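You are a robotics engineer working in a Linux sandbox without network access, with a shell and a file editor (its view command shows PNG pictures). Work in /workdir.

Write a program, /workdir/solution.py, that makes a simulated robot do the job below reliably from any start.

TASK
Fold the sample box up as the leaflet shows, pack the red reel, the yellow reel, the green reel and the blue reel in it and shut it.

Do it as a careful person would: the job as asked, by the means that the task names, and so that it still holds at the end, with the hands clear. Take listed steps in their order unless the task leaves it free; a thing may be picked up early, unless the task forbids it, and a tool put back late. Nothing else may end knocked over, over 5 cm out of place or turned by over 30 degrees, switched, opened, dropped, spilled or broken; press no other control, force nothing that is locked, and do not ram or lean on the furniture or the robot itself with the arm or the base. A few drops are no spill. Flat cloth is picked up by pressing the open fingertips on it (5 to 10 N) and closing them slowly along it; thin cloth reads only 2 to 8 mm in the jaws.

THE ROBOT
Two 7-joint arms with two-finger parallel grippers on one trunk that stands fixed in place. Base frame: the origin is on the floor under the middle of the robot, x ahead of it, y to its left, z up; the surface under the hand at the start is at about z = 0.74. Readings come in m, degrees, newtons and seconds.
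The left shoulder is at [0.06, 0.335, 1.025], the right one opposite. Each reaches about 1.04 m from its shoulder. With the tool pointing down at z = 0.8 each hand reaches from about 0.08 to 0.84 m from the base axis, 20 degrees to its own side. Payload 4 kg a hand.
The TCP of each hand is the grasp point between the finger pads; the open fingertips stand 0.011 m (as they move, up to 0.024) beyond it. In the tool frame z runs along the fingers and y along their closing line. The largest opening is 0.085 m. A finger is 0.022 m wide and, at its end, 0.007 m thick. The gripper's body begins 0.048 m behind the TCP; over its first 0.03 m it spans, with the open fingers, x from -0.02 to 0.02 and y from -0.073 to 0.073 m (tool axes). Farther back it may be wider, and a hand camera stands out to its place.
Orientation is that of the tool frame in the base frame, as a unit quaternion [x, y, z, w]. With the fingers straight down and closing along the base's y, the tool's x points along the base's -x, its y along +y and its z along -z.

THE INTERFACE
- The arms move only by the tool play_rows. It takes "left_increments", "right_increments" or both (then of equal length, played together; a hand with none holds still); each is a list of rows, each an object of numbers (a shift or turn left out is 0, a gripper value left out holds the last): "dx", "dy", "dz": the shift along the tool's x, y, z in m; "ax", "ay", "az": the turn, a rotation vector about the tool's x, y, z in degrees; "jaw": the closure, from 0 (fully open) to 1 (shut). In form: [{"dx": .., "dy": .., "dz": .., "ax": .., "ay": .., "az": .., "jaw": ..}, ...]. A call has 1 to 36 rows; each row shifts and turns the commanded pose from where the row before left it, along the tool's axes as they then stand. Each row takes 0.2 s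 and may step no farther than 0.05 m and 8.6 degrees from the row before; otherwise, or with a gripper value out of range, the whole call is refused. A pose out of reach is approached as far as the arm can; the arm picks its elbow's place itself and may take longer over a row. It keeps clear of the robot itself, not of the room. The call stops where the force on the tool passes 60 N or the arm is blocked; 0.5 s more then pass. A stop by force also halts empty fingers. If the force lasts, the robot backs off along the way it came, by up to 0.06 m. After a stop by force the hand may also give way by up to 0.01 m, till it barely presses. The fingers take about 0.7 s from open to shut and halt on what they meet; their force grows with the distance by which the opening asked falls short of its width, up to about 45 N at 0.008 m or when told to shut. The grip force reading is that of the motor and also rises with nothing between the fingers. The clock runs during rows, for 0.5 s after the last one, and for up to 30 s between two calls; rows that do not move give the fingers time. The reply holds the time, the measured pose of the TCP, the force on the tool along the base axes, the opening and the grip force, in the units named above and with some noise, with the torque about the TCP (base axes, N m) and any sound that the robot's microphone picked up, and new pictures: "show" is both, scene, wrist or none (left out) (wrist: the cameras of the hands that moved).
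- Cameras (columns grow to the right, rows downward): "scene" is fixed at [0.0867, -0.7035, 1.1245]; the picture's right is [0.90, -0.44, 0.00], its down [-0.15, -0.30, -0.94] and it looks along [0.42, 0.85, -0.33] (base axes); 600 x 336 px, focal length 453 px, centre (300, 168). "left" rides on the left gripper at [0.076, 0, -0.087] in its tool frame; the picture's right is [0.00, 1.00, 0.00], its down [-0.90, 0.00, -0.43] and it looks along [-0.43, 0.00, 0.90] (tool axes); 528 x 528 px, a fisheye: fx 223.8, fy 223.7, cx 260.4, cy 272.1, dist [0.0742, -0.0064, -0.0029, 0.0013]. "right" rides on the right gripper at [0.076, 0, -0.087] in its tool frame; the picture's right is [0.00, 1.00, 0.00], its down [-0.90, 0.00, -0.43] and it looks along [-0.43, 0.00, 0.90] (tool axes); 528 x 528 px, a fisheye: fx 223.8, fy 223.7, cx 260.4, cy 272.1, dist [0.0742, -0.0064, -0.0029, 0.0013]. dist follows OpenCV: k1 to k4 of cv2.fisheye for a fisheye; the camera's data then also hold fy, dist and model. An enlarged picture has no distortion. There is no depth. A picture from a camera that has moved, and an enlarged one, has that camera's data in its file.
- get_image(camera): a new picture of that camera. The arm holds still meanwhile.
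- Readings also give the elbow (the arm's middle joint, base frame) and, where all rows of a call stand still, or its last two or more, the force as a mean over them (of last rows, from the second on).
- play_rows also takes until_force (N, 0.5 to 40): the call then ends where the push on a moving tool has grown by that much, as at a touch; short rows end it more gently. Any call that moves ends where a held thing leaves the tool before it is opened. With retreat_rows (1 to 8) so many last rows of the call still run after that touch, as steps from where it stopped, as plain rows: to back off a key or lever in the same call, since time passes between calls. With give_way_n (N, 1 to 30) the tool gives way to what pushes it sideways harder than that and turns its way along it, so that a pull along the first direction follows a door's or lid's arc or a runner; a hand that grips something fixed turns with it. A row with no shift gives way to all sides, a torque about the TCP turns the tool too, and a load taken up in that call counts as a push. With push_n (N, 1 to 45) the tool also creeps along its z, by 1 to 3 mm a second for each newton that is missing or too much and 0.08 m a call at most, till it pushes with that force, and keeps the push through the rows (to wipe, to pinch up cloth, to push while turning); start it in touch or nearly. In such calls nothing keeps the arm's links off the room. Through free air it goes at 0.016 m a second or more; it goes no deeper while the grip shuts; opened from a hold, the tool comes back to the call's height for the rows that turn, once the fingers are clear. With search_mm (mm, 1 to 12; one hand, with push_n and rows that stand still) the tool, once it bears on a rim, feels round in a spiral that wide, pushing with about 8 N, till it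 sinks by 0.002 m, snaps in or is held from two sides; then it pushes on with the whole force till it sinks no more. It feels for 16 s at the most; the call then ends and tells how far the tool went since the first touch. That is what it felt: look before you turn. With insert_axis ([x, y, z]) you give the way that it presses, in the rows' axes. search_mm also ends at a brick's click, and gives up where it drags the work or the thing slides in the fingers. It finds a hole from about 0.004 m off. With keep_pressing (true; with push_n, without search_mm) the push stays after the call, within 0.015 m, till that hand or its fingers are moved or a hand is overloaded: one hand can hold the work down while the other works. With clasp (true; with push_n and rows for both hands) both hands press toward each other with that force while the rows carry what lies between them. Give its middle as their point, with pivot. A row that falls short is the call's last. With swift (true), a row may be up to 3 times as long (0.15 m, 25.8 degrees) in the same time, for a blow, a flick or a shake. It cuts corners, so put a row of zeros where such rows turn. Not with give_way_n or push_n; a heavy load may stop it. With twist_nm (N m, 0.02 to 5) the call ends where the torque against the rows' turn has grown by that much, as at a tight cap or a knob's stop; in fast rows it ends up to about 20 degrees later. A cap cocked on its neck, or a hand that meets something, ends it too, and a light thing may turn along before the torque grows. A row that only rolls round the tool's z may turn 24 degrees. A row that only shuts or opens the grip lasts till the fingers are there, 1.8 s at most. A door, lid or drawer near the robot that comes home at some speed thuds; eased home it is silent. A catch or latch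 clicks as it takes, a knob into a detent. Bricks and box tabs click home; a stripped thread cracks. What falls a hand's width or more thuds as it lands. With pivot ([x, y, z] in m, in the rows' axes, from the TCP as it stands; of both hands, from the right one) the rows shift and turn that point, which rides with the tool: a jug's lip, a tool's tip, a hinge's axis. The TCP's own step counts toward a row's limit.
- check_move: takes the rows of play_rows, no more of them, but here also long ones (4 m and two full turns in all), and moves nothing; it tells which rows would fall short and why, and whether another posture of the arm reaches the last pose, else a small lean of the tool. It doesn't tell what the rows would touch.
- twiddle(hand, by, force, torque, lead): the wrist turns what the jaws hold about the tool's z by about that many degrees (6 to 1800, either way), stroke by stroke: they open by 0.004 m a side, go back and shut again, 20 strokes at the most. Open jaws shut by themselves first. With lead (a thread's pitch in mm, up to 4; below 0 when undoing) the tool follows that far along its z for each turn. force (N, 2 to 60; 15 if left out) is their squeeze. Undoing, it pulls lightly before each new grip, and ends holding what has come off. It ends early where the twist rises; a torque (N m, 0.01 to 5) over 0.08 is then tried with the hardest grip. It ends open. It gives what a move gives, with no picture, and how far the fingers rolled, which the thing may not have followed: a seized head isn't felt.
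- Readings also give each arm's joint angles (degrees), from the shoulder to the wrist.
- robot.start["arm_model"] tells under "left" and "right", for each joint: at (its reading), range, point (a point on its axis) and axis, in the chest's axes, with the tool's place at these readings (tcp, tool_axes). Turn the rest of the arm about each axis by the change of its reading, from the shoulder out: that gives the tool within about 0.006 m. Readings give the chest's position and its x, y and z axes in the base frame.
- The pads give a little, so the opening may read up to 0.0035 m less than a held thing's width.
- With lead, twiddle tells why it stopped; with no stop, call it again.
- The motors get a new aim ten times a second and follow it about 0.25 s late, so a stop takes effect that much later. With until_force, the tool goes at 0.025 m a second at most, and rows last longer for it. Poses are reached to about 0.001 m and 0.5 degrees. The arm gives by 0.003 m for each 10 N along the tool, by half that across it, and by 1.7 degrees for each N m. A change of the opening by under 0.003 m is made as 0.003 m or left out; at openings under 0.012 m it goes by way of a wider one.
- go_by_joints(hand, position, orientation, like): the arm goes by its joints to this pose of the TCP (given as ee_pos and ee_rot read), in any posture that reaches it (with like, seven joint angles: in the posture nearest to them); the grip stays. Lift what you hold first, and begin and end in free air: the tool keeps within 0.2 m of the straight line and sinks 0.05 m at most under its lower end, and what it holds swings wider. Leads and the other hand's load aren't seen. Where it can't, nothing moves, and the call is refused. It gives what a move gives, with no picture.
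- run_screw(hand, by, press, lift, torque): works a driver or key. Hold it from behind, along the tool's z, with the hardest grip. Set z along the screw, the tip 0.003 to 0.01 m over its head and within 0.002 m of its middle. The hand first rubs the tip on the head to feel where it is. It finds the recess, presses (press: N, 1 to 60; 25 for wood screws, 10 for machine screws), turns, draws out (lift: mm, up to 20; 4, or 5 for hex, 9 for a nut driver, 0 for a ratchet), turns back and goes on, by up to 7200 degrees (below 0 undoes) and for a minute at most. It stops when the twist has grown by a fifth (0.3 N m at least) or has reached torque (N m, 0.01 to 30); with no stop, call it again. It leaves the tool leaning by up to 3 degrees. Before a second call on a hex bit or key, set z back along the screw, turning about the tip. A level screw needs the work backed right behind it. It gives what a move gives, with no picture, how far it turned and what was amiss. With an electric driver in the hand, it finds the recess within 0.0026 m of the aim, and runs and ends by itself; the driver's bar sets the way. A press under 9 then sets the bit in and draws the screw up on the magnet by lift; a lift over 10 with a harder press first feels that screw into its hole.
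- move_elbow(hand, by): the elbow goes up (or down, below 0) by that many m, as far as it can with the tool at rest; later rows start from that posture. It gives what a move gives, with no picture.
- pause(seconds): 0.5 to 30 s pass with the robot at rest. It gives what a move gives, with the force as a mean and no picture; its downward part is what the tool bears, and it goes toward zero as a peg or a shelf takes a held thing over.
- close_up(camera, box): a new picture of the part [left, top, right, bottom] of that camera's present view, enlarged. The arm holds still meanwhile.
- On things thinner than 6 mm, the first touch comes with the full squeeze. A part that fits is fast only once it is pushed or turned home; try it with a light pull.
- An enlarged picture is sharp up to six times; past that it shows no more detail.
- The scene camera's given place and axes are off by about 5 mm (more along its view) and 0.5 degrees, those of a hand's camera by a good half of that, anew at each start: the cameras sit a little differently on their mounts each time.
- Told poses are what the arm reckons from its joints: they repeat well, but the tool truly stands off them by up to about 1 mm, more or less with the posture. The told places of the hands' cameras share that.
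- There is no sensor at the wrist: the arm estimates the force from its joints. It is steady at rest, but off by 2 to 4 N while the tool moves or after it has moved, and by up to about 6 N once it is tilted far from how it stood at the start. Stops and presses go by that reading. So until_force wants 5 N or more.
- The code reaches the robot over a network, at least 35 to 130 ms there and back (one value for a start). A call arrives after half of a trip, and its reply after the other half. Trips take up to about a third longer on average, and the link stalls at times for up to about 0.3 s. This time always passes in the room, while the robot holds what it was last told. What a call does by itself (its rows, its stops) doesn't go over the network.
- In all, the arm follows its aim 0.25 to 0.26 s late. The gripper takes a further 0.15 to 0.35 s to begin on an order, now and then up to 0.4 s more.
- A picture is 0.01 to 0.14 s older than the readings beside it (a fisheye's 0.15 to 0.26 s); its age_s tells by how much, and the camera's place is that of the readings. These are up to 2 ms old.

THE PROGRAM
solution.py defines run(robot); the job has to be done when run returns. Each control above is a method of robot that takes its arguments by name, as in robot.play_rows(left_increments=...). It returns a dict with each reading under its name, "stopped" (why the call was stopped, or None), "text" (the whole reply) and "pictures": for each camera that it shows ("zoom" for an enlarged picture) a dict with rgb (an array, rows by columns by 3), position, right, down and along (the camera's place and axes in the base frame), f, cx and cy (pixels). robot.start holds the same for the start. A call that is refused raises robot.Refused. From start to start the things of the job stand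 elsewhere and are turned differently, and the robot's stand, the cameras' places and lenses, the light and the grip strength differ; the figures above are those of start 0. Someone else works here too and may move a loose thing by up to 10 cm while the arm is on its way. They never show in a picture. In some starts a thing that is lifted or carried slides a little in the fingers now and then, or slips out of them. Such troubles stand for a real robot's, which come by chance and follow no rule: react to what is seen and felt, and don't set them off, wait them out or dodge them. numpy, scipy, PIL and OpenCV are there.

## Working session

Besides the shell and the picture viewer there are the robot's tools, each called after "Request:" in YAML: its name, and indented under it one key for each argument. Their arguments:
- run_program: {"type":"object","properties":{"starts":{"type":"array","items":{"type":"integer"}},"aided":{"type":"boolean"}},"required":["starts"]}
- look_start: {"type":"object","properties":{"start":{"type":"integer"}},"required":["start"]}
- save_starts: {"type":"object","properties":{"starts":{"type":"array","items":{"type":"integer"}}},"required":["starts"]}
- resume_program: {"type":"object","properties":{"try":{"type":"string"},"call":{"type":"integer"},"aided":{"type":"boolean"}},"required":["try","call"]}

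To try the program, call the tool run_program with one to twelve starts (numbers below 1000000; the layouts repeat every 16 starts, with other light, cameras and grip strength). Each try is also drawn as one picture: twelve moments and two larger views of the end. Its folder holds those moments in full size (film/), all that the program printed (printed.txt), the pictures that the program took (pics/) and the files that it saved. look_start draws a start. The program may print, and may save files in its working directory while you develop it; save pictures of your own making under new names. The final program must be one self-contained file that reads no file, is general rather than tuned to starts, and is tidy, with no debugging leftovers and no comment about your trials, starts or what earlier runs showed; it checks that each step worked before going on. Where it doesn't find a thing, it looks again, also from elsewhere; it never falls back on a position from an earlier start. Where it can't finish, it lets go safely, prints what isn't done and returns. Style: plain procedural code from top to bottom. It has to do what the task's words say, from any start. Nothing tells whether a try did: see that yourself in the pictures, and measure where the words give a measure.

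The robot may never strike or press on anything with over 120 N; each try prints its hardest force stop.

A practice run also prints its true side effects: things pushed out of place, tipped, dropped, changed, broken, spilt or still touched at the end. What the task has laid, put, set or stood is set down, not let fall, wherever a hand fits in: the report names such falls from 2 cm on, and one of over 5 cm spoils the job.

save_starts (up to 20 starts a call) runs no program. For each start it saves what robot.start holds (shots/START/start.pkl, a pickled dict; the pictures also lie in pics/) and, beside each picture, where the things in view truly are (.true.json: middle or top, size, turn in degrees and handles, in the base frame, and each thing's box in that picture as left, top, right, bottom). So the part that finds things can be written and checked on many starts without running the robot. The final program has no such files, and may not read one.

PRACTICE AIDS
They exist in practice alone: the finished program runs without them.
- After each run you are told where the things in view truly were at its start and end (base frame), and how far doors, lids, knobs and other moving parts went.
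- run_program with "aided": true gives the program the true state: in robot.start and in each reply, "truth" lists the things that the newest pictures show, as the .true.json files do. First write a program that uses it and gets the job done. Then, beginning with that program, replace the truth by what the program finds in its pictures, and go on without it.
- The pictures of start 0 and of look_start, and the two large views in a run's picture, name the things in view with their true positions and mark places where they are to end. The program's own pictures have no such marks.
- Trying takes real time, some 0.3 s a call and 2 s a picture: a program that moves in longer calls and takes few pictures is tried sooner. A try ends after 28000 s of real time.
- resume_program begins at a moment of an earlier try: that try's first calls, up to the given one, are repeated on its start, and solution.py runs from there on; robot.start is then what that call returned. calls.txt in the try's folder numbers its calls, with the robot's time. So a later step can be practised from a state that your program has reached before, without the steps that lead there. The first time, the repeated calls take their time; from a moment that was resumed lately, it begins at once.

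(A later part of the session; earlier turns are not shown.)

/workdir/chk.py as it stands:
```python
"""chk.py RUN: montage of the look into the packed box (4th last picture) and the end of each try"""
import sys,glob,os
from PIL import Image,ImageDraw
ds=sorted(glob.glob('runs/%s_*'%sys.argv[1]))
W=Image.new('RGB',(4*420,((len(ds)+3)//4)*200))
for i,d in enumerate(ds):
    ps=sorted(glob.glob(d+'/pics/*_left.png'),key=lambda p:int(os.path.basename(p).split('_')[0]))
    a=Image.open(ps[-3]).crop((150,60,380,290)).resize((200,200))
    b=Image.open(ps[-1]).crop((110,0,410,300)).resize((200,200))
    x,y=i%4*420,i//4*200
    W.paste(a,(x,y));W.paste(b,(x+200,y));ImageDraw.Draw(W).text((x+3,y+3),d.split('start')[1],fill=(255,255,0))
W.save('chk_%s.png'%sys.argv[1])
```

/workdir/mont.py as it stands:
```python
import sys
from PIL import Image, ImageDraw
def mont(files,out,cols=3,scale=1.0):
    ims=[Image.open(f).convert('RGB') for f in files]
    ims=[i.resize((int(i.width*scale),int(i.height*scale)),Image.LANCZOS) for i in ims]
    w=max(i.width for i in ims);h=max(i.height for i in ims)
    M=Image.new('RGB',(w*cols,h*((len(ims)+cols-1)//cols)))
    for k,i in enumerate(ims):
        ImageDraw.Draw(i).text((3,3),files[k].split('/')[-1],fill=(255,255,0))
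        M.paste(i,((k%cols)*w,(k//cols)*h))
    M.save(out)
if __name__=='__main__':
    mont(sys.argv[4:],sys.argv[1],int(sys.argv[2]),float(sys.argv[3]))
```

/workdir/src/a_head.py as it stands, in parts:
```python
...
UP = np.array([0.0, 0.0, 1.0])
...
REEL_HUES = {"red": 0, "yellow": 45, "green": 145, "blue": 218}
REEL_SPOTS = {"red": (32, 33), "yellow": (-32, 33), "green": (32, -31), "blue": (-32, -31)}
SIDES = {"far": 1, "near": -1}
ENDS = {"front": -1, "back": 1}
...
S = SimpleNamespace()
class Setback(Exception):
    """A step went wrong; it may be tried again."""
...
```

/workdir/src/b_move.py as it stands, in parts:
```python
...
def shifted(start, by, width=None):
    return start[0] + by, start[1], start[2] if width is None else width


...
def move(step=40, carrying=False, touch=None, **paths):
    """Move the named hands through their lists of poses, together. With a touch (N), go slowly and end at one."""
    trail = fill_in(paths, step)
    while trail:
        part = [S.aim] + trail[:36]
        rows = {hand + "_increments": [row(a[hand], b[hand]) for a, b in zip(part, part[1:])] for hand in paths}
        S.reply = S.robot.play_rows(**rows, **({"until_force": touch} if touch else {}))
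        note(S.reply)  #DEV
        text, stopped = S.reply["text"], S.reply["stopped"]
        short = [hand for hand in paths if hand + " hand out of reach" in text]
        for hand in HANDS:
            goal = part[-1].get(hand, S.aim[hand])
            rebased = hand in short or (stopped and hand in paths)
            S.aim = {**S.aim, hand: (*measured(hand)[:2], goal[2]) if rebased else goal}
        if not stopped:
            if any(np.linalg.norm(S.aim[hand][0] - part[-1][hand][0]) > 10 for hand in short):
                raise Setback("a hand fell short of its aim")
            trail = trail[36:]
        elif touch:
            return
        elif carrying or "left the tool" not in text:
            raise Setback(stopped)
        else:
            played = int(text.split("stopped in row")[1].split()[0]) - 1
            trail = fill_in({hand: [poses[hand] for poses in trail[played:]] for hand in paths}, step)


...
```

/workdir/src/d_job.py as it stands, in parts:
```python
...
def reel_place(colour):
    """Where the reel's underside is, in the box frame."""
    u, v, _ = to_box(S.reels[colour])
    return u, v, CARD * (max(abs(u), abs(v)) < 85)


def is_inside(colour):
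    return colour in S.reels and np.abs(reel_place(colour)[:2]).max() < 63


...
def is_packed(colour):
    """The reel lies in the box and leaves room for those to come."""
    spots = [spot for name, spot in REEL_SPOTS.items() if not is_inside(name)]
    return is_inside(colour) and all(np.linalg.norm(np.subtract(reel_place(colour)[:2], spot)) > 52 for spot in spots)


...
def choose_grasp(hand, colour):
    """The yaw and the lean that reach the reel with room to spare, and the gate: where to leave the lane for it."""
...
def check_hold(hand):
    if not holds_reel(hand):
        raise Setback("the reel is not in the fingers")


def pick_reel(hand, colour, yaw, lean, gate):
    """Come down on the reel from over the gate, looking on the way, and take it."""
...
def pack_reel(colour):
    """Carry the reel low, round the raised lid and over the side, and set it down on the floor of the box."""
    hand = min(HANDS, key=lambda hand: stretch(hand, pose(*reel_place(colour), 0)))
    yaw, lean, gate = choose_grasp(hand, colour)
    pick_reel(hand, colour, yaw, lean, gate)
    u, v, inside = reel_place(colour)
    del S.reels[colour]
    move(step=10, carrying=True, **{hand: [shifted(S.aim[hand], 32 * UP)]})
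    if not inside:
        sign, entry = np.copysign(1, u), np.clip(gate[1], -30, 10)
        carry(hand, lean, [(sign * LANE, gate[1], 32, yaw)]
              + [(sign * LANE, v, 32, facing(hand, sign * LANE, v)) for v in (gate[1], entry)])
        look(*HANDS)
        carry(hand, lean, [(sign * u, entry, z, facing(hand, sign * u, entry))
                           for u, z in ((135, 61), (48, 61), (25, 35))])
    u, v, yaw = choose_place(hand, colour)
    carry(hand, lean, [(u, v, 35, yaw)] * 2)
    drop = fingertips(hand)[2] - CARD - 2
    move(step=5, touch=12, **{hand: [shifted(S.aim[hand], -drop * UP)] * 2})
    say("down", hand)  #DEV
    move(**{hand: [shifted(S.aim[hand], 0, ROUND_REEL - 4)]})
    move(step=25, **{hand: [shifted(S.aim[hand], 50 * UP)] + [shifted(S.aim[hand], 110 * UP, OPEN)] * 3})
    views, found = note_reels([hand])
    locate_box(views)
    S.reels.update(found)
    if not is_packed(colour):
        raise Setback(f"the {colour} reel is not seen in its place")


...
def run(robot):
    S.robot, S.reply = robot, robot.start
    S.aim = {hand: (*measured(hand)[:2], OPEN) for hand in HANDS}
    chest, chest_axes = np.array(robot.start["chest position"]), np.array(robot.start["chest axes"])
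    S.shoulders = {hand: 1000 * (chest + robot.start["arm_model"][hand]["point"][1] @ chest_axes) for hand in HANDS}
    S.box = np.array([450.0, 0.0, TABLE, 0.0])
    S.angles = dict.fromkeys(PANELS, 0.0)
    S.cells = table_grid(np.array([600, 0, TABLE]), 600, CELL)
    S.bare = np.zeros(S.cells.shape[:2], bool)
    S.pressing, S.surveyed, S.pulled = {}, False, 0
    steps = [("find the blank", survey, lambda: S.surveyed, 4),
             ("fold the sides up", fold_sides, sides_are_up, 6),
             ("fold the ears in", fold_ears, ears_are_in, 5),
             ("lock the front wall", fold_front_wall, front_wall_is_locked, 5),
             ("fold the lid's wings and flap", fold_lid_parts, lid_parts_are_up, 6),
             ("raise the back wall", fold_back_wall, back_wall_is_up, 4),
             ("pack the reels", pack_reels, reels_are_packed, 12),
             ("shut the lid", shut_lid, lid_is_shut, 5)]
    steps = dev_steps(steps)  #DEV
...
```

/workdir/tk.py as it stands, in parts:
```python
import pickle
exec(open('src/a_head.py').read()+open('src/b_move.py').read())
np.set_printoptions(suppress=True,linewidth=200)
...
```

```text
truly, at the start (base frame, m): sample box middle [0.366, -0.037, 0.741], turned 16.0 degrees; red reel middle [0.567, 0.166, 0.751], turned 114.0 degrees; sample box inside top [0.366, -0.035, 0.743], turned 16.0 degrees; yellow reel middle [0.554, 0.064, 0.751], turned -102.0 degrees; green reel middle [0.567, -0.015, 0.751], turned 8.0 degrees; blue reel middle [0.587, -0.145, 0.751], turned -19.0 degrees; sample box front wall middle [0.398, -0.148, 0.741], turned to -0.0 degrees (shut 90.0, open 0.0); sample box wall top middle [0.406, -0.175, 0.741], turned to -0.0 degrees (shut 90.0, open 0.0); sample box inner wall middle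 [0.413, -0.2, 0.741], turned to 0.0 degrees (shut 90.0, open 0.0); sample box right front ear middle [0.505, -0.119, 0.741], turned to -0.0 degrees (shut 90.0, open 0.0); sample box right back ear middle [0.441, 0.104, 0.741], turned to 0.0 degrees (shut 90.0, open 0.0); sample box right lid wing middle [0.4, 0.211, 0.741], turned to 0.0 degrees (shut 90.0, open 0.0); sample box left front ear middle [0.292, -0.18, 0.741], turned to -0.0 degrees (shut 90.0, open 0.0); sample box right side middle [0.473, -0.006, 0.741], turned to 0.0 degrees (shut 90.0, open 0.0); alcohol bottle middle [0.325, -0.345, 0.783], turned -90.0 degrees; sample box back wall middle [0.334, 0.074, 0.741], turned to -0.0 degrees (shut 90.0, open 0.0)
truly, at the end (base frame, m): sample box middle [0.39, -0.111, 0.741], turned 15.0 degrees; sample box inside top [0.389, -0.109, 0.743], turned 15.0 degrees; sample box left lid wing middle [0.31, -0.129, 0.769], turned to 92.4 degrees (shut 90.0, open 0.0); sample box lid middle [0.388, -0.104, 0.788], turned to 93.8 degrees (shut 90.0, open 0.0); sample box left side middle [0.306, -0.134, 0.766], turned to 89.8 degrees (shut 90.0, open 0.0); sample box back wall middle [0.365, -0.022, 0.766], turned to 87.5 degrees (shut 90.0, open 0.0); sample box wall top middle [0.413, -0.196, 0.79], turned to 90.2 degrees (shut 90.0, open 0.0); teal caddy middle [0.495, -0.415, 0.753], turned -90.0 degrees; sample box front wall middle [0.414, -0.2, 0.766], turned to 89.4 degrees (shut 90.0, open 0.0); sample box inner wall middle [0.412, -0.193, 0.766], turned to 88.9 degrees (shut 90.0, open 0.0); sample box lid flap middle [0.411, -0.188, 0.766], turned to 85.9 degrees (shut 90.0, open 0.0); sample box right lid wing middle [0.466, -0.086, 0.769], turned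 to 95.6 degrees (shut 90.0, open 0.0); alcohol bottle middle [0.325, -0.345, 0.783], turned -90.0 degrees; sample box right side middle [0.473, -0.088, 0.766], turned to 89.8 degrees (shut 90.0, open 0.0); needle case middle [0.325, -0.415, 0.775], turned -90.0 degrees; oil dropper middle [0.325, -0.48, 0.779], turned -90.0 degrees
truly, parts that move: sample box front wall turns from 90 (shut) to 0 (open) degrees: -0 at the start, -0.1 to 90.5 on the way, 89.4 at the end; sample box wall top turns from 90 (shut) to 0 (open) degrees: -0 at the start, -0 to 98.1 on the way, 90.2 at the end; sample box inner wall turns from 90 (shut) to 0 (open) degrees: 0 at the start, 0 to 109 on the way, 88.9 at the end; sample box right front ear turns from 90 (shut) to 0 (open) degrees: -0 at the start, -44.9 to 147.3 on the way, 89.6 at the end; sample box right back ear turns from 90 (shut) to 0 (open) degrees: 0 at the start, -44.8 to 144.3 on the way, 89.4 at the end; sample box right lid wing turns from 90 (shut) to 0 (open) degrees: 0 at the start, 0 to 160.2 on the way, 95.6 at the end; sample box left front ear turns from 90 (shut) to 0 (open) degrees: -0 at the start, -48.7 to 146.4 on the way, 89.6 at the end; sample box right side turns from 90 (shut) to 0 (open) degrees: 0 at the start, 0 to 150.9 on the way, 89.8 at the end
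The box is folded, packed and shut.

start 88894: the program ran to its end; ended at 927 s after 389 calls; force stops 0; side effects: none; picture: runs/069_start88894/film.png
truly, at the start (base frame, m): sample box middle [0.411, 0.006, 0.741], turned -8.0 degrees; red reel middle [0.723, 0.3, 0.751], turned -128.0 degrees; sample box inside top [0.411, 0.008, 0.743], turned -8.0 degrees; yellow reel middle [0.642, 0.123, 0.751], turned 61.0 degrees; green reel middle [0.624, 0.026, 0.751], turned -130.0 degrees; blue reel middle [0.598, -0.073, 0.751], turned 12.0 degrees; sample box right front ear middle [0.504, -0.126, 0.741], turned to -0.0 degrees (shut 90.0, open 0.0); alcohol bottle middle [0.375, -0.295, 0.783], turned -90.0 degrees; sample box right lid wing middle [0.542, 0.219, 0.741], turned to 0.0 degrees (shut 90.0, open 0.0); sample box inner wall middle [0.387, -0.162, 0.741], turned to 0.0 degrees (shut 90.0, open 0.0); sample box wall top middle [0.391, -0.136, 0.741], turned to -0.0 degrees (shut 90.0, open 0.0); sample box front wall middle [0.394, -0.109, 0.741], turned to -0.0 degrees (shut 90.0, open 0.0); sample box lid middle [0.442, 0.23, 0.741], turned to 0.0 degrees (shut 90.0, open 0.0); sample box lid flap middle [0.457, 0.335, 0.741], turned to 0.0 degrees (shut 90.0, open 0.0); teal caddy middle [0.545, -0.365, 0.753], turned -90.0 degrees; needle case middle [0.375, -0.365, 0.775], turned -90.0 degrees
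truly, at the end (base frame, m): sample box middle [0.406, -0.03, 0.741], turned -9.0 degrees; sample box inside top [0.406, -0.029, 0.743], turned -9.0 degrees; alcohol bottle middle [0.375, -0.295, 0.783], turned -90.0 degrees; sample box left lid wing middle [0.327, -0.014, 0.769], turned to 93.7 degrees (shut 90.0, open 0.0); sample box lid middle [0.407, -0.023, 0.788], turned to 93.4 degrees (shut 90.0, open 0.0); sample box left side middle [0.32, -0.017, 0.766], turned to 89.8 degrees (shut 90.0, open 0.0); sample box back wall middle [0.42, 0.061, 0.766], turned to 87.4 degrees (shut 90.0, open 0.0); needle case middle [0.375, -0.365, 0.775], turned -90.0 degrees; sample box wall top middle [0.392, -0.118, 0.79], turned to 90.3 degrees (shut 90.0, open 0.0); grease pot middle [0.31, -0.329, 0.763], turned -90.0 degrees; sample box front wall middle [0.392, -0.121, 0.766], turned to 89.4 degrees (shut 90.0, open 0.0); sample box inner wall middle [0.393, -0.114, 0.766], turned to 88.9 degrees (shut 90.0, open 0.0); sample box lid flap middle [0.394, -0.11, 0.767], turned to 86.3 degrees (shut 90.0, open 0.0); sample box right lid wing middle [0.486, -0.038, 0.769], turned to 95.3 degrees (shut 90.0, open 0.0); oil dropper middle [0.375, -0.43, 0.779], turned -90.0 degrees; sample box right side middle [0.491, -0.043, 0.766], turned to 90.9 degrees (shut 90.0, open 0.0)
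truly, parts that move: sample box right front ear turns from 90 (shut) to 0 (open) degrees: -0 at the start, -57.1 to 147.7 on the way, 89.6 at the end; sample box right lid wing turns from 90 (shut) to 0 (open) degrees: 0 at the start, 0 to 159.7 on the way, 95.3 at the end; sample box inner wall turns from 90 (shut) to 0 (open) degrees: 0 at the start, 0 to 108.7 on the way, 88.9 at the end; sample box wall top turns from 90 (shut) to 0 (open) degrees: -0 at the start, -0 to 98.7 on the way, 90.3 at the end; sample box front wall turns from 90 (shut) to 0 (open) degrees: -0 at the start, -0 to 90.6 on the way, 89.4 at the end; sample box lid turns from 90 (shut) to 0 (open) degrees: 0 at the start, -1.1 to 93.4 on the way, 93.4 at the end; sample box lid flap turns from 90 (shut) to 0 (open) degrees: 0 at the start, 0 to 128 on the way, 86.3 at the end; sample box back wall turns from 90 (shut) to 0 (open) degrees: -0 at the start, -0.2 to 87.4 on the way, 87.4 at the end
The box is folded, packed and shut.

start 912345: the program ran to its end; ended at 1056 s after 451 calls; force stops 0; side effects: none; picture: runs/069_start912345/film.png
truly, at the start (base frame, m): sample box middle [0.435, -0.053, 0.741], turned 30.0 degrees; red reel middle [0.658, 0.193, 0.751], turned -110.0 degrees; sample box inside top [0.434, -0.052, 0.743], turned 30.0 degrees; yellow reel middle [0.7, 0.027, 0.751], turned -130.0 degrees; green reel middle [0.722, -0.059, 0.751], turned -78.0 degrees; blue reel middle [0.715, -0.171, 0.751], turned -72.0 degrees; sample box right back ear middle [0.472, 0.102, 0.741], turned to 0.0 degrees (shut 90.0, open 0.0); sample box left front ear middle [0.399, -0.21, 0.741], turned to -0.0 degrees (shut 90.0, open 0.0); alcohol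 bottle middle [0.425, -0.345, 0.783], turned -90.0 degrees; sample box right lid wing middle [0.406, 0.196, 0.741], turned to 0.0 degrees (shut 90.0, open 0.0); sample box front wall middle [0.494, -0.153, 0.741], turned to -0.0 degrees (shut 90.0, open 0.0); sample box wall top middle [0.508, -0.177, 0.741], turned to -0.0 degrees (shut 90.0, open 0.0); sample box back wall middle [0.377, 0.047, 0.741], turned to -0.0 degrees (shut 90.0, open 0.0); sample box inner wall middle [0.521, -0.2, 0.741], turned to -0.0 degrees (shut 90.0, open 0.0); sample box lid middle [0.321, 0.142, 0.741], turned to 0.0 degrees (shut 90.0, open 0.0); sample box left side middle [0.34, -0.109, 0.741], turned to 0.0 degrees (shut 90.0, open 0.0)
truly, at the end (base frame, m): sample box middle [0.472, -0.113, 0.741], turned 30.0 degrees; sample box inside top [0.472, -0.111, 0.743], turned 30.0 degrees; sample box left lid wing middle [0.4, -0.15, 0.768], turned to 92.5 degrees (shut 90.0, open 0.0); sample box lid middle [0.469, -0.107, 0.787], turned to 94.0 degrees (shut 90.0, open 0.0); sample box left side middle [0.398, -0.156, 0.766], turned to 91.4 degrees (shut 90.0, open 0.0); sample box back wall middle [0.425, -0.033, 0.766], turned to 87.5 degrees (shut 90.0, open 0.0); sample box wall top middle [0.517, -0.189, 0.79], turned to 90.3 degrees (shut 90.0, open 0.0); sample box front wall middle [0.519, -0.192, 0.766], turned to 89.4 degrees (shut 90.0, open 0.0); sample box inner wall middle [0.515, -0.186, 0.766], turned to 88.8 degrees (shut 90.0, open 0.0); sample box lid flap middle [0.513, -0.182, 0.765], turned to 85.7 degrees (shut 90.0, open 0.0); teal caddy middle [0.595, -0.415, 0.753], turned -90.0 degrees; sample box right lid wing middle [0.539, -0.069, 0.769],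 turned to 96.2 degrees (shut 90.0, open 0.0); sample box right side middle [0.547, -0.069, 0.766], turned to 89.8 degrees (shut 90.0, open 0.0); alcohol bottle middle [0.425, -0.345, 0.783], turned -90.0 degrees; needle case middle [0.425, -0.415, 0.775], turned -90.0 degrees; grease pot middle [0.36, -0.379, 0.763], turned -90.0 degrees
truly, parts that move: sample box right back ear turns from 90 (shut) to 0 (open) degrees: 0 at the start, -45.7 to 145.3 on the way, 89.4 at the end; sample box left front ear turns from 90 (shut) to 0 (open) degrees: -0 at the start, -67.2 to 146.7 on the way, 89.6 at the end; sample box right lid wing turns from 90 (shut) to 0 (open) degrees: 0 at the start, 0 to 161.8 on the way, 96.2 at the end; sample box front wall turns from 90 (shut) to 0 (open) degrees: -0 at the start, -0 to 90.5 on the way, 89.4 at the end; sample box wall top turns from 90 (shut) to 0 (open) degrees: -0 at the start, -0 to 98.5 on the way, 90.3 at the end; sample box back wall turns from 90 (shut) to 0 (open) degrees: -0 at the start, -0.2 to 90.5 on the way, 87.5 at the end; sample box inner wall turns from 90 (shut) to 0 (open) degrees: -0 at the start, -0 to 108.8 on the way, 88.8 at the end; sample box lid turns from 90 (shut) to 0 (open) degrees: 0 at the start, -1.2 to 94 on the way, 94 at the end
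setback: the green reel is not where it was
setback: stopped in row 1 (right hand): the held thing left the tool; the commanded pose is now the measured one
The box is folded, packed and shut.
```

```bash
cd /workdir; python chk.py 069; for s in 3121 912345; do echo == $s; cat runs/069_start$s/printed.txt; head -3 runs/069_start$s/calls.txt; grep -n -i -E "left the|stop" runs/069_start$s/calls.txt | head; ls runs/069_start$s/pics | grep png | tr '\n' ' '; done
```

```text
== 3121
setback: stopped in row 4 (right hand): the held thing left the tool; the commanded pose is now the measured one
The box is folded, packed and shut.
1 0.1 s get_image
2 0.2 s get_image
3 2.8 s play_rows
000_left.png 000_right.png 000_scene.png 001_left.png 002_right.png 004_left.png 005_right.png 012_left.png 013_right.png 018_left.png 019_right.png 042_left.png 043_right.png 070_left.png 073_left.png 074_right.png 094_left.png 095_right.png 108_left.png 109_right.png 131_left.png 132_right.png 149_left.png 155_left.png 156_right.png 200_left.png 202_right.png 210_left.png 211_right.png 231_left.png 232_right.png 256_left.png 257_right.png 281_left.png 287_left.png 288_right.png 304_left.png 308_left.png 309_right.png 323_left.png 330_left.png 331_right.png 337_left.png 339_left.png 344_left.png 345_right.png 352_left.png 355_left.png 357_left.png 362_left.png 363_right.png 369_left.png 373_left.png 375_left.png 381_left.png 382_right.png 388_left.png 394_right.png 396_right.png 402_left.png 403_right.png 411_left.png 412_right.png 415_left.png 422_left.png 423_right.png 429_right.png 431_right.png 436_left.png 437_right.png 443_right.png 447_left.png 453_left.png 454_right.png 474_left.png == 912345
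setback: the green reel is not where it was
setback: stopped in row 1 (right hand): the held thing left the tool; the commanded pose is now the measured one
The box is folded, packed and shut.
1 0.1 s get_image
2 0.2 s get_image
3 2.3 s play_rows
000_left.png 000_right.png 000_scene.png 001_left.png 002_right.png 008_left.png 009_right.png 017_left.png 018_right.png 023_left.png 024_right.png 050_left.png 051_right.png 077_left.png 080_left.png 081_right.png 099_left.png 100_right.png 111_left.png 112_right.png 134_left.png 135_right.png 153_left.png 159_left.png 160_right.png 201_left.png 203_right.png 211_left.png 212_right.png 230_left.png 231_right.png 254_left.png 255_right.png 276_left.png 282_left.png 283_right.png 300_left.png 305_left.png 306_right.png 321_left.png 327_left.png 328_right.png 335_left.png 337_left.png 342_left.png 343_right.png 349_left.png 352_left.png 354_left.png 359_left.png 360_right.png 367_left.png 374_right.png 376_right.png 385_left.png 386_right.png 389_left.png 395_left.png 397_right.png 403_right.png 405_right.png 410_left.png 411_right.png 417_right.png 423_right.png 425_right.png 430_left.png 431_right.png 439_left.png 440_right.png 443_left.png 450_left.png 451_right.png 457_right.png 459_right.png 464_left.png 465_right.png 471_right.png 475_left.png 482_left.png 483_right.png 502_left.png 
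```

View /workdir/chk_069.png

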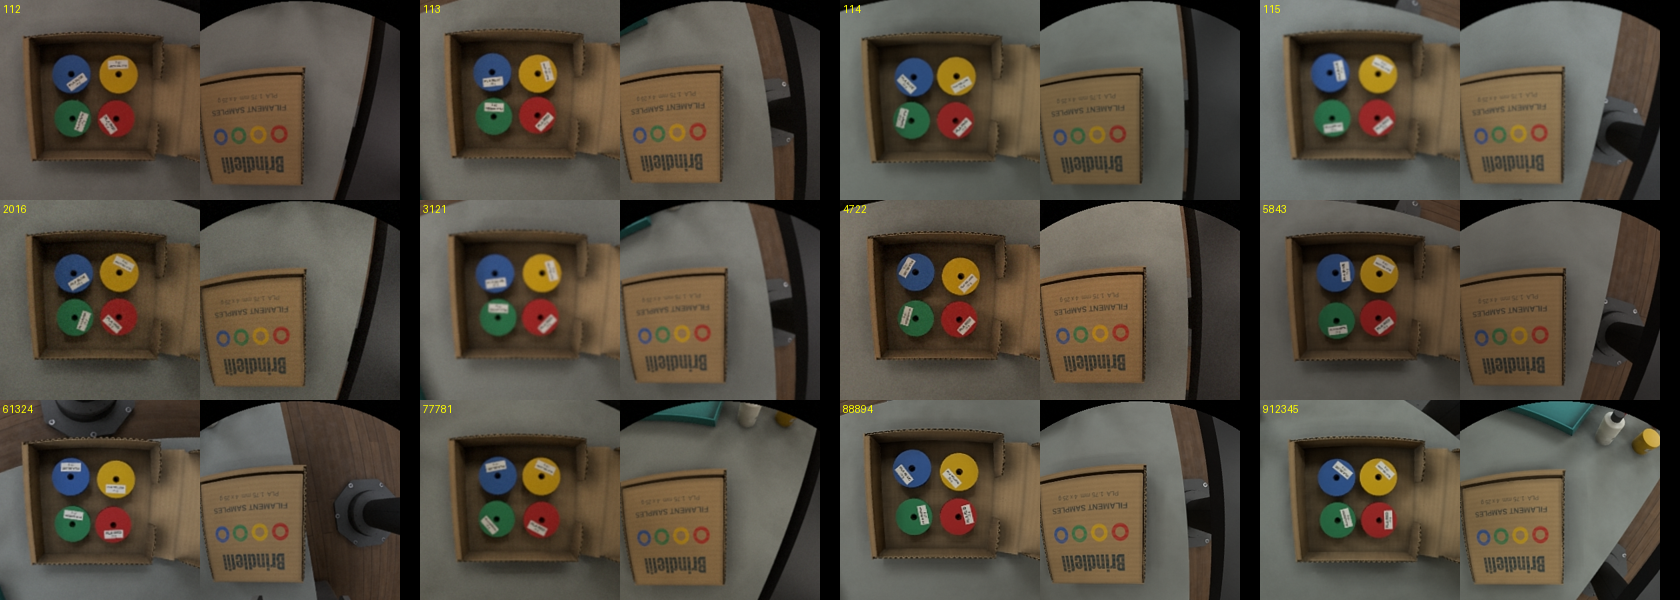

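```bash
cd /workdir && a=runs/069_start3121/pics; b=runs/069_start912345/pics; python mont.py v1.png 4 0.6 $a/396_right.png $a/403_right.png $a/412_right.png $a/431_right.png $b/425_right.png $b/431_right.png $b/440_right.png $b/459_right.png; sed -n 350,366p runs/069_start3121/calls.txt | tr '\n' ';'; echo; sed -n 376,392p runs/069_start912345/calls.txt | tr '\n' ';'
```

```text
350 837.6 s play_rows;351 837.7 s get_image;352 839.9 s play_rows;353 842.1 s play_rows;354 843.5 s play_rows;355 845.1 s play_rows;356 845.3 s get_image;357 845.4 s get_image;358 846.7 s play_rows;359 848.6 s play_rows;360 849.6 s play_rows;361 850.8 s play_rows;362 852.2 s play_rows;363 860.1 s go_by_joints;364 861.4 s play_rows;365 861.5 s get_image;366 861.7 s get_image;
376 894.2 s get_image;377 896.4 s play_rows;378 897.9 s play_rows;379 899.3 s play_rows;380 901.5 s play_rows;381 901.6 s get_image;382 901.7 s get_image;383 902.4 s play_rows;384 904.2 s play_rows;385 905.3 s play_rows;386 906.9 s play_rows;387 908.6 s play_rows;388 918.1 s go_by_joints;389 919.5 s play_rows;390 919.6 s get_image;391 919.7 s get_image;392 922.6 s play_rows;
```

View /workdir/v1.png

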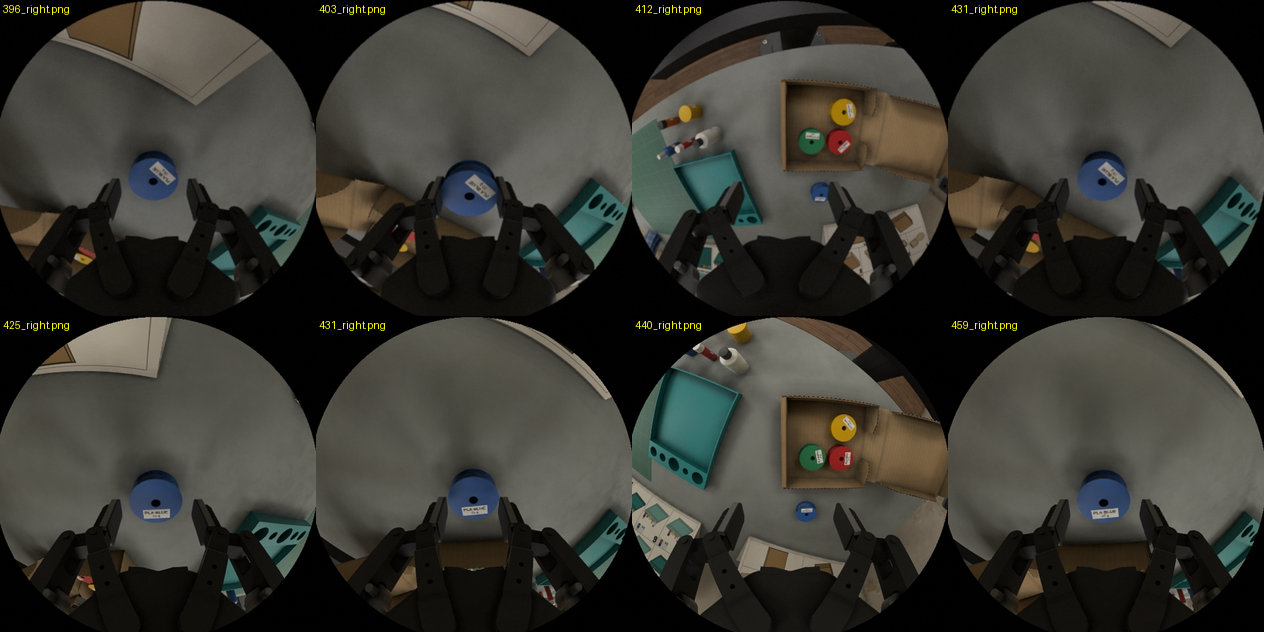

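```bash
cd /workdir && cat > th.py <<'E'
"""how the carried reel sits in the fingers: hole pixel and blob width in the carrying hand's look"""
import sys,glob,os,json,numpy as np,cv2
from PIL import Image
for d in sorted(sum((glob.glob('runs/%s_*'%r) for r in sys.argv[1:]),[])):
    out=[]
    ps=sorted(glob.glob(d+'/pics/*_left.png')+glob.glob(d+'/pics/*_right.png'),key=lambda p:int(os.path.basename(p).split('_')[0]))
    for p in ps:
        if int(os.path.basename(p).split('_')[0])<310: continue
        rgb=np.array(Image.open(p).convert('RGB'))
        h,s,v=cv2.split(cv2.cvtColor(rgb.astype(np.float32)/255,cv2.COLOR_RGB2HSV))
        for c,hue in {"r":0,"y":45,"g":145,"b":218}.items():
            m=((np.abs((h-hue+180)%360-180)<18)&(s>(0.62 if c=='y' else .4))&(v>.15)).astype(np.uint8)
            m[:240]=0;m[:,:190]=0;m[:,330:]=0
            m=cv2.morphologyEx(m,cv2.MORPH_OPEN,np.ones((3,3),np.uint8))
            cs=cv2.findContours(m,cv2.RETR_EXTERNAL,cv2.CHAIN_APPROX_NONE)[0]
            if not cs: continue
            k=max(cs,key=cv2.contourArea); x,y,w,hh=cv2.boundingRect(k)
            if w>92 and hh>80 and w<125:
                vv=cv2.GaussianBlur(v,(0,0),3)[y+hh//3:y+hh*5//6,x+w//3:x+2*w//3]
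                r,cc=np.unravel_index(vv.argmin(),vv.shape)
                out.append('%s%s y%d w%d'%(c,os.path.basename(p).split('_')[1][0].upper(),r+y+hh//3,w))
    print(d[5:],' | '.join(out))
E
python th.py 068 069
```

```text
068_start100 rL y338 w113 | yL y339 w115 | gL y337 w103
068_start101 rL y337 w105 | yL y324 w103 | bR y337 w101
068_start102 rL y309 w94 | rL y340 w111 | yL y309 w94 | yL y342 w113 | bR y332 w105
068_start103 rL y327 w100 | yL y333 w100
068_start104 rL y328 w106 | yR y320 w100
068_start105 rL y330 w106 | yL y332 w102 | gR y328 w103 | bR y335 w104
068_start106 rL y331 w102 | yL y331 w102 | gR y330 w100 | bR y332 w101
068_start107 rL y332 w114 | yL y320 w107 | gR y340 w100 | bR y335 w108
068_start108 rL y324 w109 | yL y322 w107 | gR y324 w101 | bR y321 w102
068_start109 rL y322 w104 | yL y335 w106 | gL y332 w103 | bR y333 w111
068_start110 rL y329 w110 | yL y329 w109 | gL y331 w105 | bR y333 w97
068_start111 rL y332 w107 | yR y330 w109 | gR y322 w97
069_start112 rL y337 w107 | yL y338 w106 | bR y322 w96
069_start113 rL y331 w108 | yL y327 w109 | gL y330 w105 | bR y335 w103
069_start114 rL y332 w105 | yL y329 w106
069_start115 rL y333 w105 | yL y333 w106 | gR y331 w101 | bR y336 w102
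069_start2016 rL y337 w107 | yL y335 w108 | gR y326 w100 | bR y324 w101
069_start3121 rL y322 w104 | yL y330 w104 | gL y329 w100 | bR y327 w96 | bR y328 w96
069_start4722 rL y330 w104 | yL y327 w105 | bR y337 w105
069_start5843 rL y342 w105 | yL y342 w105 | bR y330 w101
069_start61324 rL y314 w104 | yL y310 w102 | gR y323 w99 | bR y325 w101
069_start77781 rL y336 w100 | yL y335 w103
069_start88894 rL y336 w111 | yL y335 w110 | gL y334 w108 | bR y343 w102
069_start912345 rL y331 w100 | yL y327 w101 | gR y340 w102 | bR y338 w102
```

```bash
cd /workdir && grep -h -B1 "^down" runs/06[5-7]_*/log.txt | grep "#t" | sed 's/#t[0-9]*//' | sort | uniq -c | head; cp solution.py solution_068_good.py; python - <<'E'
def sub(p,*pairs):
    s=open(p).read()
    for a,b in pairs:
        assert s.count(a)==1,(p,a,s.count(a))
        s=s.replace(a,b)
    open(p,'w').write(s)
sub('src/a_head.py',
('''REEL_SPOTS = {"red": (32, 33), "yellow": (-32, 33), "green": (32, -31), "blue": (-32, -31)}
''','''REEL_SPOTS = {"red": (-32, 33), "yellow": (32, 33), "green": (-32, -31), "blue": (32, -31)}
'''))
sub('src/b_move.py',
('''        text, stopped = S.reply["text"], S.reply["stopped"]
''','''        text, stopped = S.reply["text"], S.reply["stopped"]
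        lost = "left the tool" in text
'''),
('''        elif touch:
            return
        elif carrying or "left the tool" not in text:
''','''        elif touch and not lost:
            return
        elif carrying or not lost:
'''))
sub('src/d_job.py',
('''    """The reel lies in the box and leaves room for those to come."""
    spots = [spot for name, spot in REEL_SPOTS.items() if not is_inside(name)]
    return is_inside(colour) and all(np.linalg.norm(np.subtract(reel_place(colour)[:2], spot)) > 52 for spot in spots)
''','''    """The reel was set down in the box, not dropped there, and leaves room for those to come."""
    spots = [spot for name, spot in REEL_SPOTS.items() if not is_inside(name)]
    return (is_inside(colour) and colour != S.carried
            and all(np.linalg.norm(np.subtract(reel_place(colour)[:2], spot)) > 52 for spot in spots))
'''),
('''    yaw, lean, gate = choose_grasp(hand, colour)
    pick_reel(hand, colour, yaw, lean, gate)
    u, v, inside = reel_place(colour)
''','''    yaw, lean, gate = choose_grasp(hand, colour)
    S.carried = None
    pick_reel(hand, colour, yaw, lean, gate)
    S.carried = colour
    u, v, inside = reel_place(colour)
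'''),
('''np.copysign(1, u), np.clip(gate[1], -30, 10)''','''np.copysign(1, u), REEL_SPOTS[colour][1]'''),
('''((135, 61), (48, 61), (25, 35))''','''((135, 61), (48, 61), (32, 35))'''),
('''    move(step=5, touch=12, **{hand: [shifted(S.aim[hand], -drop * UP)] * 2})
    say("down", hand)  #DEV
''','''    move(step=5, carrying=True, touch=12, **{hand: [shifted(S.aim[hand], -drop * UP)] * 2})
    say("down", hand)  #DEV
    check_hold(hand)
    S.carried = None
'''),
('''    S.pressing, S.surveyed, S.pulled = {}, False, 0
''','''    S.pressing, S.surveyed, S.pulled, S.carried = {}, False, 0, None
'''))
E
cat > x_drop.py <<'E'


DROPS={'red':48,'yellow':75,'green':88,'blue':100}
_carry,_pack_reel,CUR=carry,pack_reel,[None]
def pack_reel(colour):
    CUR[0]=colour; _pack_reel(colour)
def carry(hand,tilt,stops):
    if stops[0][2]==61 and CUR[0] in DROPS:
        u=DROPS.pop(CUR[0]); _,v,z,yaw=stops[0]
        _carry(hand,tilt,[stops[0],(u,v,z,yaw)])
        move(**{hand:[shifted(S.aim[hand],0,64)]})
        log('TEST DROP',CUR[0],u)
        raise Setback('test drop')
    _carry(hand,tilt,stops)
E
./mk2 dev from=067_start32:pack_reels extra=x_drop.py
```

```text
/workdir/runs/067_start32 resume at call [['276', '663.9', 's', 'play_rows'], ['277', '664.0', 's', 'get_image']]
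```

Request:
resume_program:
  try: "067_start32"
  call: 277
  aided: true

```text
start 32: the program ran to its end; ended at 1103 s after 222 calls; force stops 0; side effects: none; picture: runs/070_start32/film.png
truly, at the start (base frame, m): sample box middle [0.367, -0.054, 0.741], turned 9.0 degrees; red reel middle [0.508, 0.183, 0.751], turned 90.0 degrees; sample box inside top [0.366, -0.052, 0.743], turned 9.0 degrees; yellow reel middle [0.581, 0.046, 0.751], turned -98.0 degrees; green reel middle [0.58, -0.049, 0.751], turned 155.0 degrees; blue reel middle [0.583, -0.174, 0.751], turned 90.0 degrees; alcohol bottle middle [0.325, -0.345, 0.783], turned -90.0 degrees; sample box right lid wing middle [0.428, 0.189, 0.741], turned to 0.0 degrees (shut 90.0, open 0.0); sample box inner wall middle [0.394, -0.222, 0.741], turned to 0.0 degrees (shut 90.0, open 0.0); sample box wall top middle [0.39, -0.195, 0.741], turned to -0.0 degrees (shut 90.0, open 0.0); sample box right front ear middle [0.495, -0.152, 0.741], turned to -0.0 degrees (shut 90.0, open 0.0); sample box front wall middle [0.385, -0.168, 0.741], turned to -0.0 degrees (shut 90.0, open 0.0); teal caddy middle [0.495, -0.415, 0.753], turned -90.0 degrees; sample box right back ear middle [0.457, 0.078, 0.741], turned to 0.0 degrees (shut 90.0, open 0.0); needle case middle [0.325, -0.415, 0.775], turned -90.0 degrees; sample box lid middle [0.33, 0.169, 0.741], turned to 0.0 degrees (shut 90.0, open 0.0)
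truly, at the end (base frame, m): sample box middle [0.368, -0.064, 0.741], turned 9.0 degrees; sample box inside top [0.368, -0.062, 0.743], turned 9.0 degrees; sample box left lid wing middle [0.288, -0.073, 0.769], turned to 94.5 degrees (shut 90.0, open 0.0); sample box lid middle [0.367, -0.057, 0.788], turned to 93.7 degrees (shut 90.0, open 0.0); sample box left side middle [0.283, -0.078, 0.766], turned to 89.8 degrees (shut 90.0, open 0.0); sample box back wall middle [0.353, 0.027, 0.766], turned to 87.5 degrees (shut 90.0, open 0.0); sample box wall top middle [0.382, -0.151, 0.789], turned to 91.2 degrees (shut 90.0, open 0.0); alcohol bottle middle [0.325, -0.345, 0.783], turned -90.0 degrees; sample box front wall middle [0.383, -0.155, 0.766], turned to 89.4 degrees (shut 90.0, open 0.0); sample box inner wall middle [0.382, -0.148, 0.766], turned to 87.9 degrees (shut 90.0, open 0.0); sample box right lid wing middle [0.447, -0.047, 0.769], turned to 95.2 degrees (shut 90.0, open 0.0); teal caddy middle [0.495, -0.415, 0.753], turned -90.0 degrees; sample box right side middle [0.453, -0.05, 0.766], turned to 90.9 degrees (shut 90.0, open 0.0); needle case middle [0.325, -0.415, 0.775], turned -90.0 degrees; grease pot middle [0.26, -0.379, 0.763], turned -90.0 degrees; oil dropper middle [0.325, -0.48, 0.779], turned -90.0 degrees
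truly, parts that move: sample box right lid wing turns from 90 (shut) to 0 (open) degrees: 0 at the start, 0 to 159.5 on the way, 95.2 at the end; sample box inner wall turns from 90 (shut) to 0 (open) degrees: 0 at the start, 0 to 108.9 on the way, 87.9 at the end; sample box wall top turns from 90 (shut) to 0 (open) degrees: -0 at the start, -0 to 98.6 on the way, 91.2 at the end; sample box right front ear turns from 90 (shut) to 0 (open) degrees: -0 at the start, -59.6 to 147.1 on the way, 89.6 at the end; sample box front wall turns from 90 (shut) to 0 (open) degrees: -0 at the start, -0.1 to 90.5 on the way, 89.4 at the end; sample box right back ear turns from 90 (shut) to 0 (open) degrees: 0 at the start, -59.6 to 145.6 on the way, 89.5 at the end; sample box lid turns from 90 (shut) to 0 (open) degrees: 0 at the start, -1.2 to 93.7 on the way, 93.7 at the end; sample box back wall turns from 90 (shut) to 0 (open) degrees: -0 at the start, -0.2 to 90.5 on the way, 87.5 at the end
setback: test drop
setback: test drop
setback: test drop
setback: test drop
The box is folded, packed and shut.
```

```bash
cd /workdir && grep -v -E "^(carry|look|press)" runs/070_start32/log.txt | cut -c1-170 | head -80 | grep -v "^   reels .([-0-9 ]*)e([-0-9. ]*)$"
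```

```text
== pack_reels t=664
   reels r(178 222)e(0.4 -1.7) y(227 75)e(-0.6 -1.2) g(213 -18)e(1.4 -0.1) b(194 -139)e(-0.1 1.9)
   grasp red left [177. 221.] turn 0 lean 0 cost 0.0 [177. 221.]
   reels r(176 221)e(-0.7 -1.8) y(227 76)e(-0.2 0.2)
grip red L(177.0 220.3 3.5) F(1 0 1) j6=45 sw=29 w54 box(368 -65 741 9) FWG=95 FLAP=72 WT=92 FFE=90 NWG=94 FBE=86 FW=89 IW=87 BW=31 FS=91 NFE=90
TEST DROP red 48
SETBACK test drop
   reels r(47 35)e(1.3 -1.7) y(227 76)e(-0.7 -2.7) g(212 -17)e(0.3 -2.2)
   grasp red right [47. 35.] turn -15 lean 0 cost 0.8 [47. 35.]
   reels r(47 37)e(0.7 0.1) g(212 -15)e(-0.3 -0.4)
grip red R(45.3 35.1 5.6) F(-1 -2 2) j6=46 sw=34 w53
   place red [ -32.   33. -148.] turn 0 cost 0.0
down R(-32.1 33.1 5.9) F(-0 -2 4) j6=41 sw=33 w53
   reels y(229 75)e(0.6 0.0) g(213 -18)e(0.8 0.5) b(195 -141)e(0.8 1.0)
   grasp yellow left [228.  75.] turn -30 lean 0 cost 1.5 [185.  75.]
   reels r(-34 31)e(-1.9 -0.9) y(227 73)e(-0.4 -1.9) g(211 -18)e(0.6 0.1)
   reels y(227 73)e(0.2 -2.2) g(212 -19)e(1.2 -0.2)
grip yellow L(226.5 72.6 3.2) F(0 -1 2) j6=60 sw=35 w54
TEST DROP yellow 75
SETBACK test drop
   reels r(-34 32)e(-0.2 -0.6) y(22 39)e(-0.2 -0.6) g(212 -17)e(0.3 -2.1)
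   grasp yellow right [22. 39.] turn 0 lean 0 cost 0.0 [22. 39.]
   reels r(-35 33)e(-1.5 -0.8) y(22 39)e(0.0 -0.8) g(211 -14)e(-1.0 0.7) b(195 -136)e(-1.0 2.7)
   reels r(-35 33)e(-1.2 -0.6) y(22 39)e(0.3 -0.6)
grip yellow R(21.7 39.1 5.9) F(-0 -1 3) j6=45 sw=34 w54
   place yellow [  32.   33. -148.] turn 0 cost 0.0
down R(32.5 33.2 6.2) F(1 -1 4) j6=46 sw=34 w54
   reels r(-34 33)e(-0.2 -0.5) y(33 34)e(0.8 0.5) g(211 -14)e(-1.2 1.0) b(194 -137)e(-1.2 1.5)
   grasp green right [210. -17.] turn 30 lean 0 cost 1.5 [185. -17.]
   reels y(31 31)e(-1.0 -0.2) g(212 -18)e(1.5 0.3)
grip green R(212.1 -17.6 2.9) F(-1 -1 1) j6=58 sw=29 w54
TEST DROP green 88
SETBACK test drop
   reels r(-33 33)e(0.7 -0.3) y(32 33)e(0.2 -0.8) g(24 -32)e(0.7 -0.8) b(195 -140)e(-0.3 -1.3)
   grasp green right [ 24. -32.] turn 30 lean 0 cost 2.1 [ 24. -32.]
   reels r(-35 33)e(-1.3 -0.2) y(33 33)e(1.2 -0.7) g(23 -32)e(0.2 -0.7) b(195 -137)e(-0.8 1.8)
   reels r(-34 33)e(-0.8 -0.1) y(32 33)e(0.2 -0.6) g(24 -32)e(0.7 -0.6) b(195 -137)e(-0.3 1.9)
grip green R(23.5 -32.1 6.2) F(-0 -1 1) j6=41 sw=32 w54
   place green [ -32.  -31. -118.] turn 30 cost 0.9
down R(-32.1 -31.1 6.0) F(-0 -1 5) j6=36 sw=30 w54
   reels r(-33 33)e(0.0 0.4) y(33 34)e(1.0 -0.1) g(-31 -31)e(1.0 0.4) b(195 -138)e(-1.0 0.9)
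   grasp blue right [ 194. -141.] turn 0 lean 5 cost 1.0 [ 185. -141.]
grip blue R(196.0 -142.2 3.8) F(1 -1 2) j6=44 sw=28 w54
TEST DROP blue 100
SETBACK test drop
   reels r(-34 32)e(0.1 -1.1) y(33 32)e(1.1 -1.6) g(-32 -32)e(1.1 -1.1) b(172 -30)e(0.1 -0.6)
   reels b(172 -29)e(0.1 0.6) g(-31 -30)e(1.1 1.6)
   grasp blue right [171. -31.] turn 0 lean 0 cost 0.0 [171. -31.]
grip blue R(172.6 -31.6 2.7) F(0 1 2) j6=53 sw=30 w53
   place blue [  32.  -31. -133.] turn 15 cost 1.1
down R(32.1 -30.9 5.7) F(-0 1 4) j6=40 sw=29 w53
   reels r(-34 31)e(-0.5 -0.3) y(33 33)e(0.5 0.7) g(-32 -33)e(0.5 -0.3) b(31 -32)e(0.0 0.2)
   reels r(-33 32)e(0.5 -0.7) y(34 32)e(1.5 -1.2) g(-31 -32)e(1.5 -0.7) b(31 -31)e(1.0 -0.2)
== shut_lid t=1039
wall up L(-0.1 107.9 209.4) F(0 1 -0) j6=71 sw=34 LID=7
lid55 L(-0.6 9.7 116.1) F(1 2 0) j6=65 sw=37 LID=52
   #t1069 ['stopped in row 2 (right hand): the held thing left the tool; the commanded pose is now the measured one']
guide R(0.3 -87.9 51.5) F(-2 -7 5) j6=28 sw=9 w71 FLAP=88 LID=69 BW=90
lid82 L(-0.3 -9.9 68.1) F(0 1 4) j6=60 sw=37 FLAP=107 LID=80
home L(-0.9 -12.4 46.6) F(0 2 14) j6=58 sw=37 FLAP=89 LID=92
shape fit 281/288 0.54 err(-1.3 -1.5 -0.0) BW:88/88 LID:88/94  FLAP=86 LID=94 FBE=90 BW=88 NBE=89
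DONE {'FWG': 95.2, 'FLAP': 85.9, 'LID': 93.7, 'WT': 91.2, 'FFE': 89.6, 'NWG': 94.5, 'FBE': 89.5, 'FW': 89.4, 'IW': 87.9, 'BW': 87.5, 'FS': 90.9, 'NFE': 89.6, 'NBE': 89.4,
```

View /workdir/runs/070_start32/film.png

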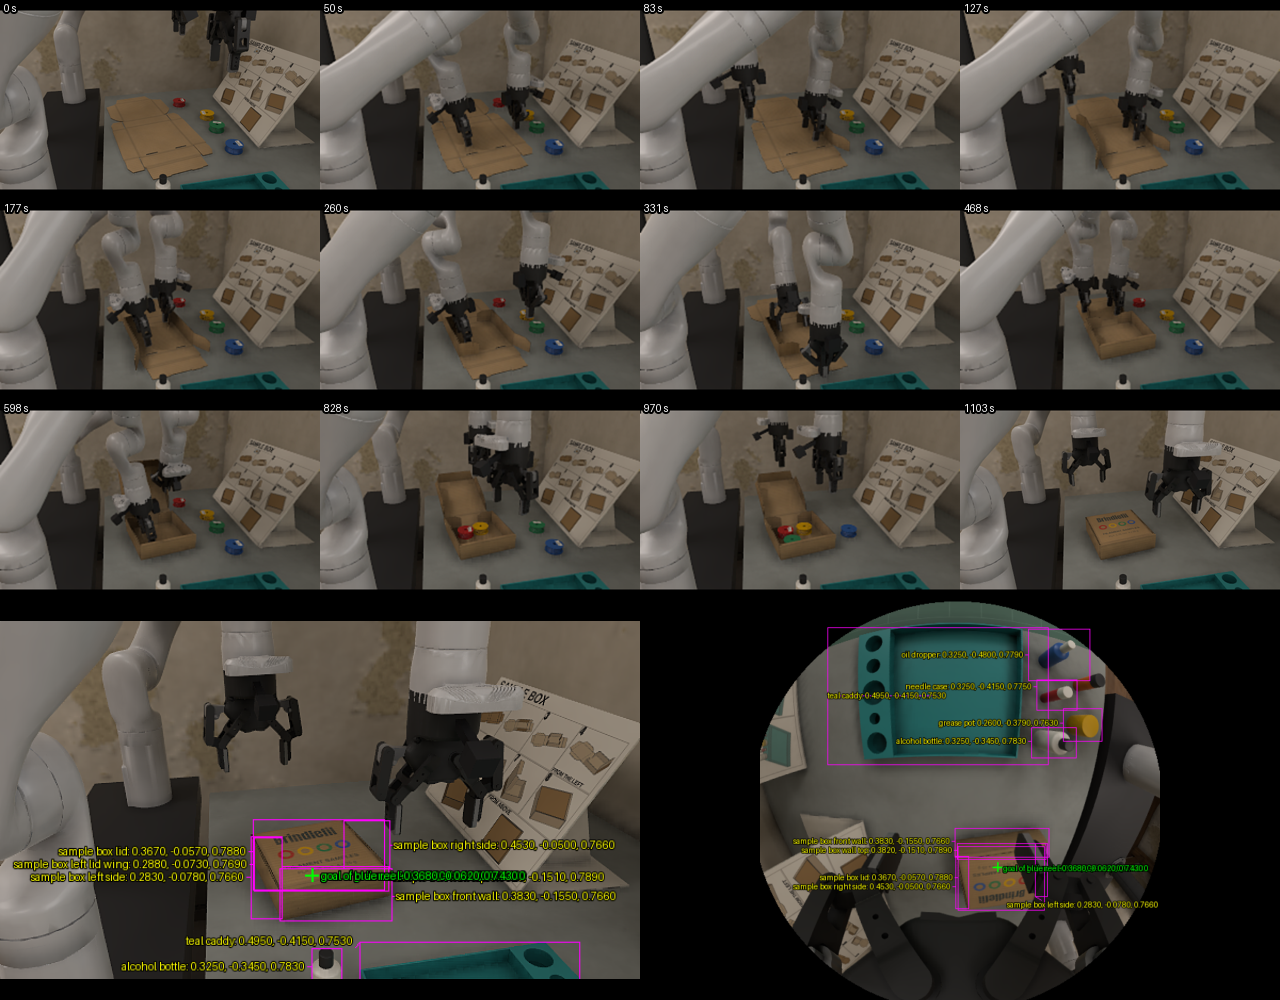

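```bash
cd /workdir && sed -i "s/^DROPS=.*/DROPS={'red':112,'yellow':64,'green':107,'blue':69}/" x_drop.py && ./mk2 dev from=067_start25:pack_reels until=pack_reels extra=x_drop.py
```

```text
/workdir/runs/067_start25 resume at call [['292', '688.7', 's', 'play_rows'], ['293', '688.8', 's', 'get_image']]
```

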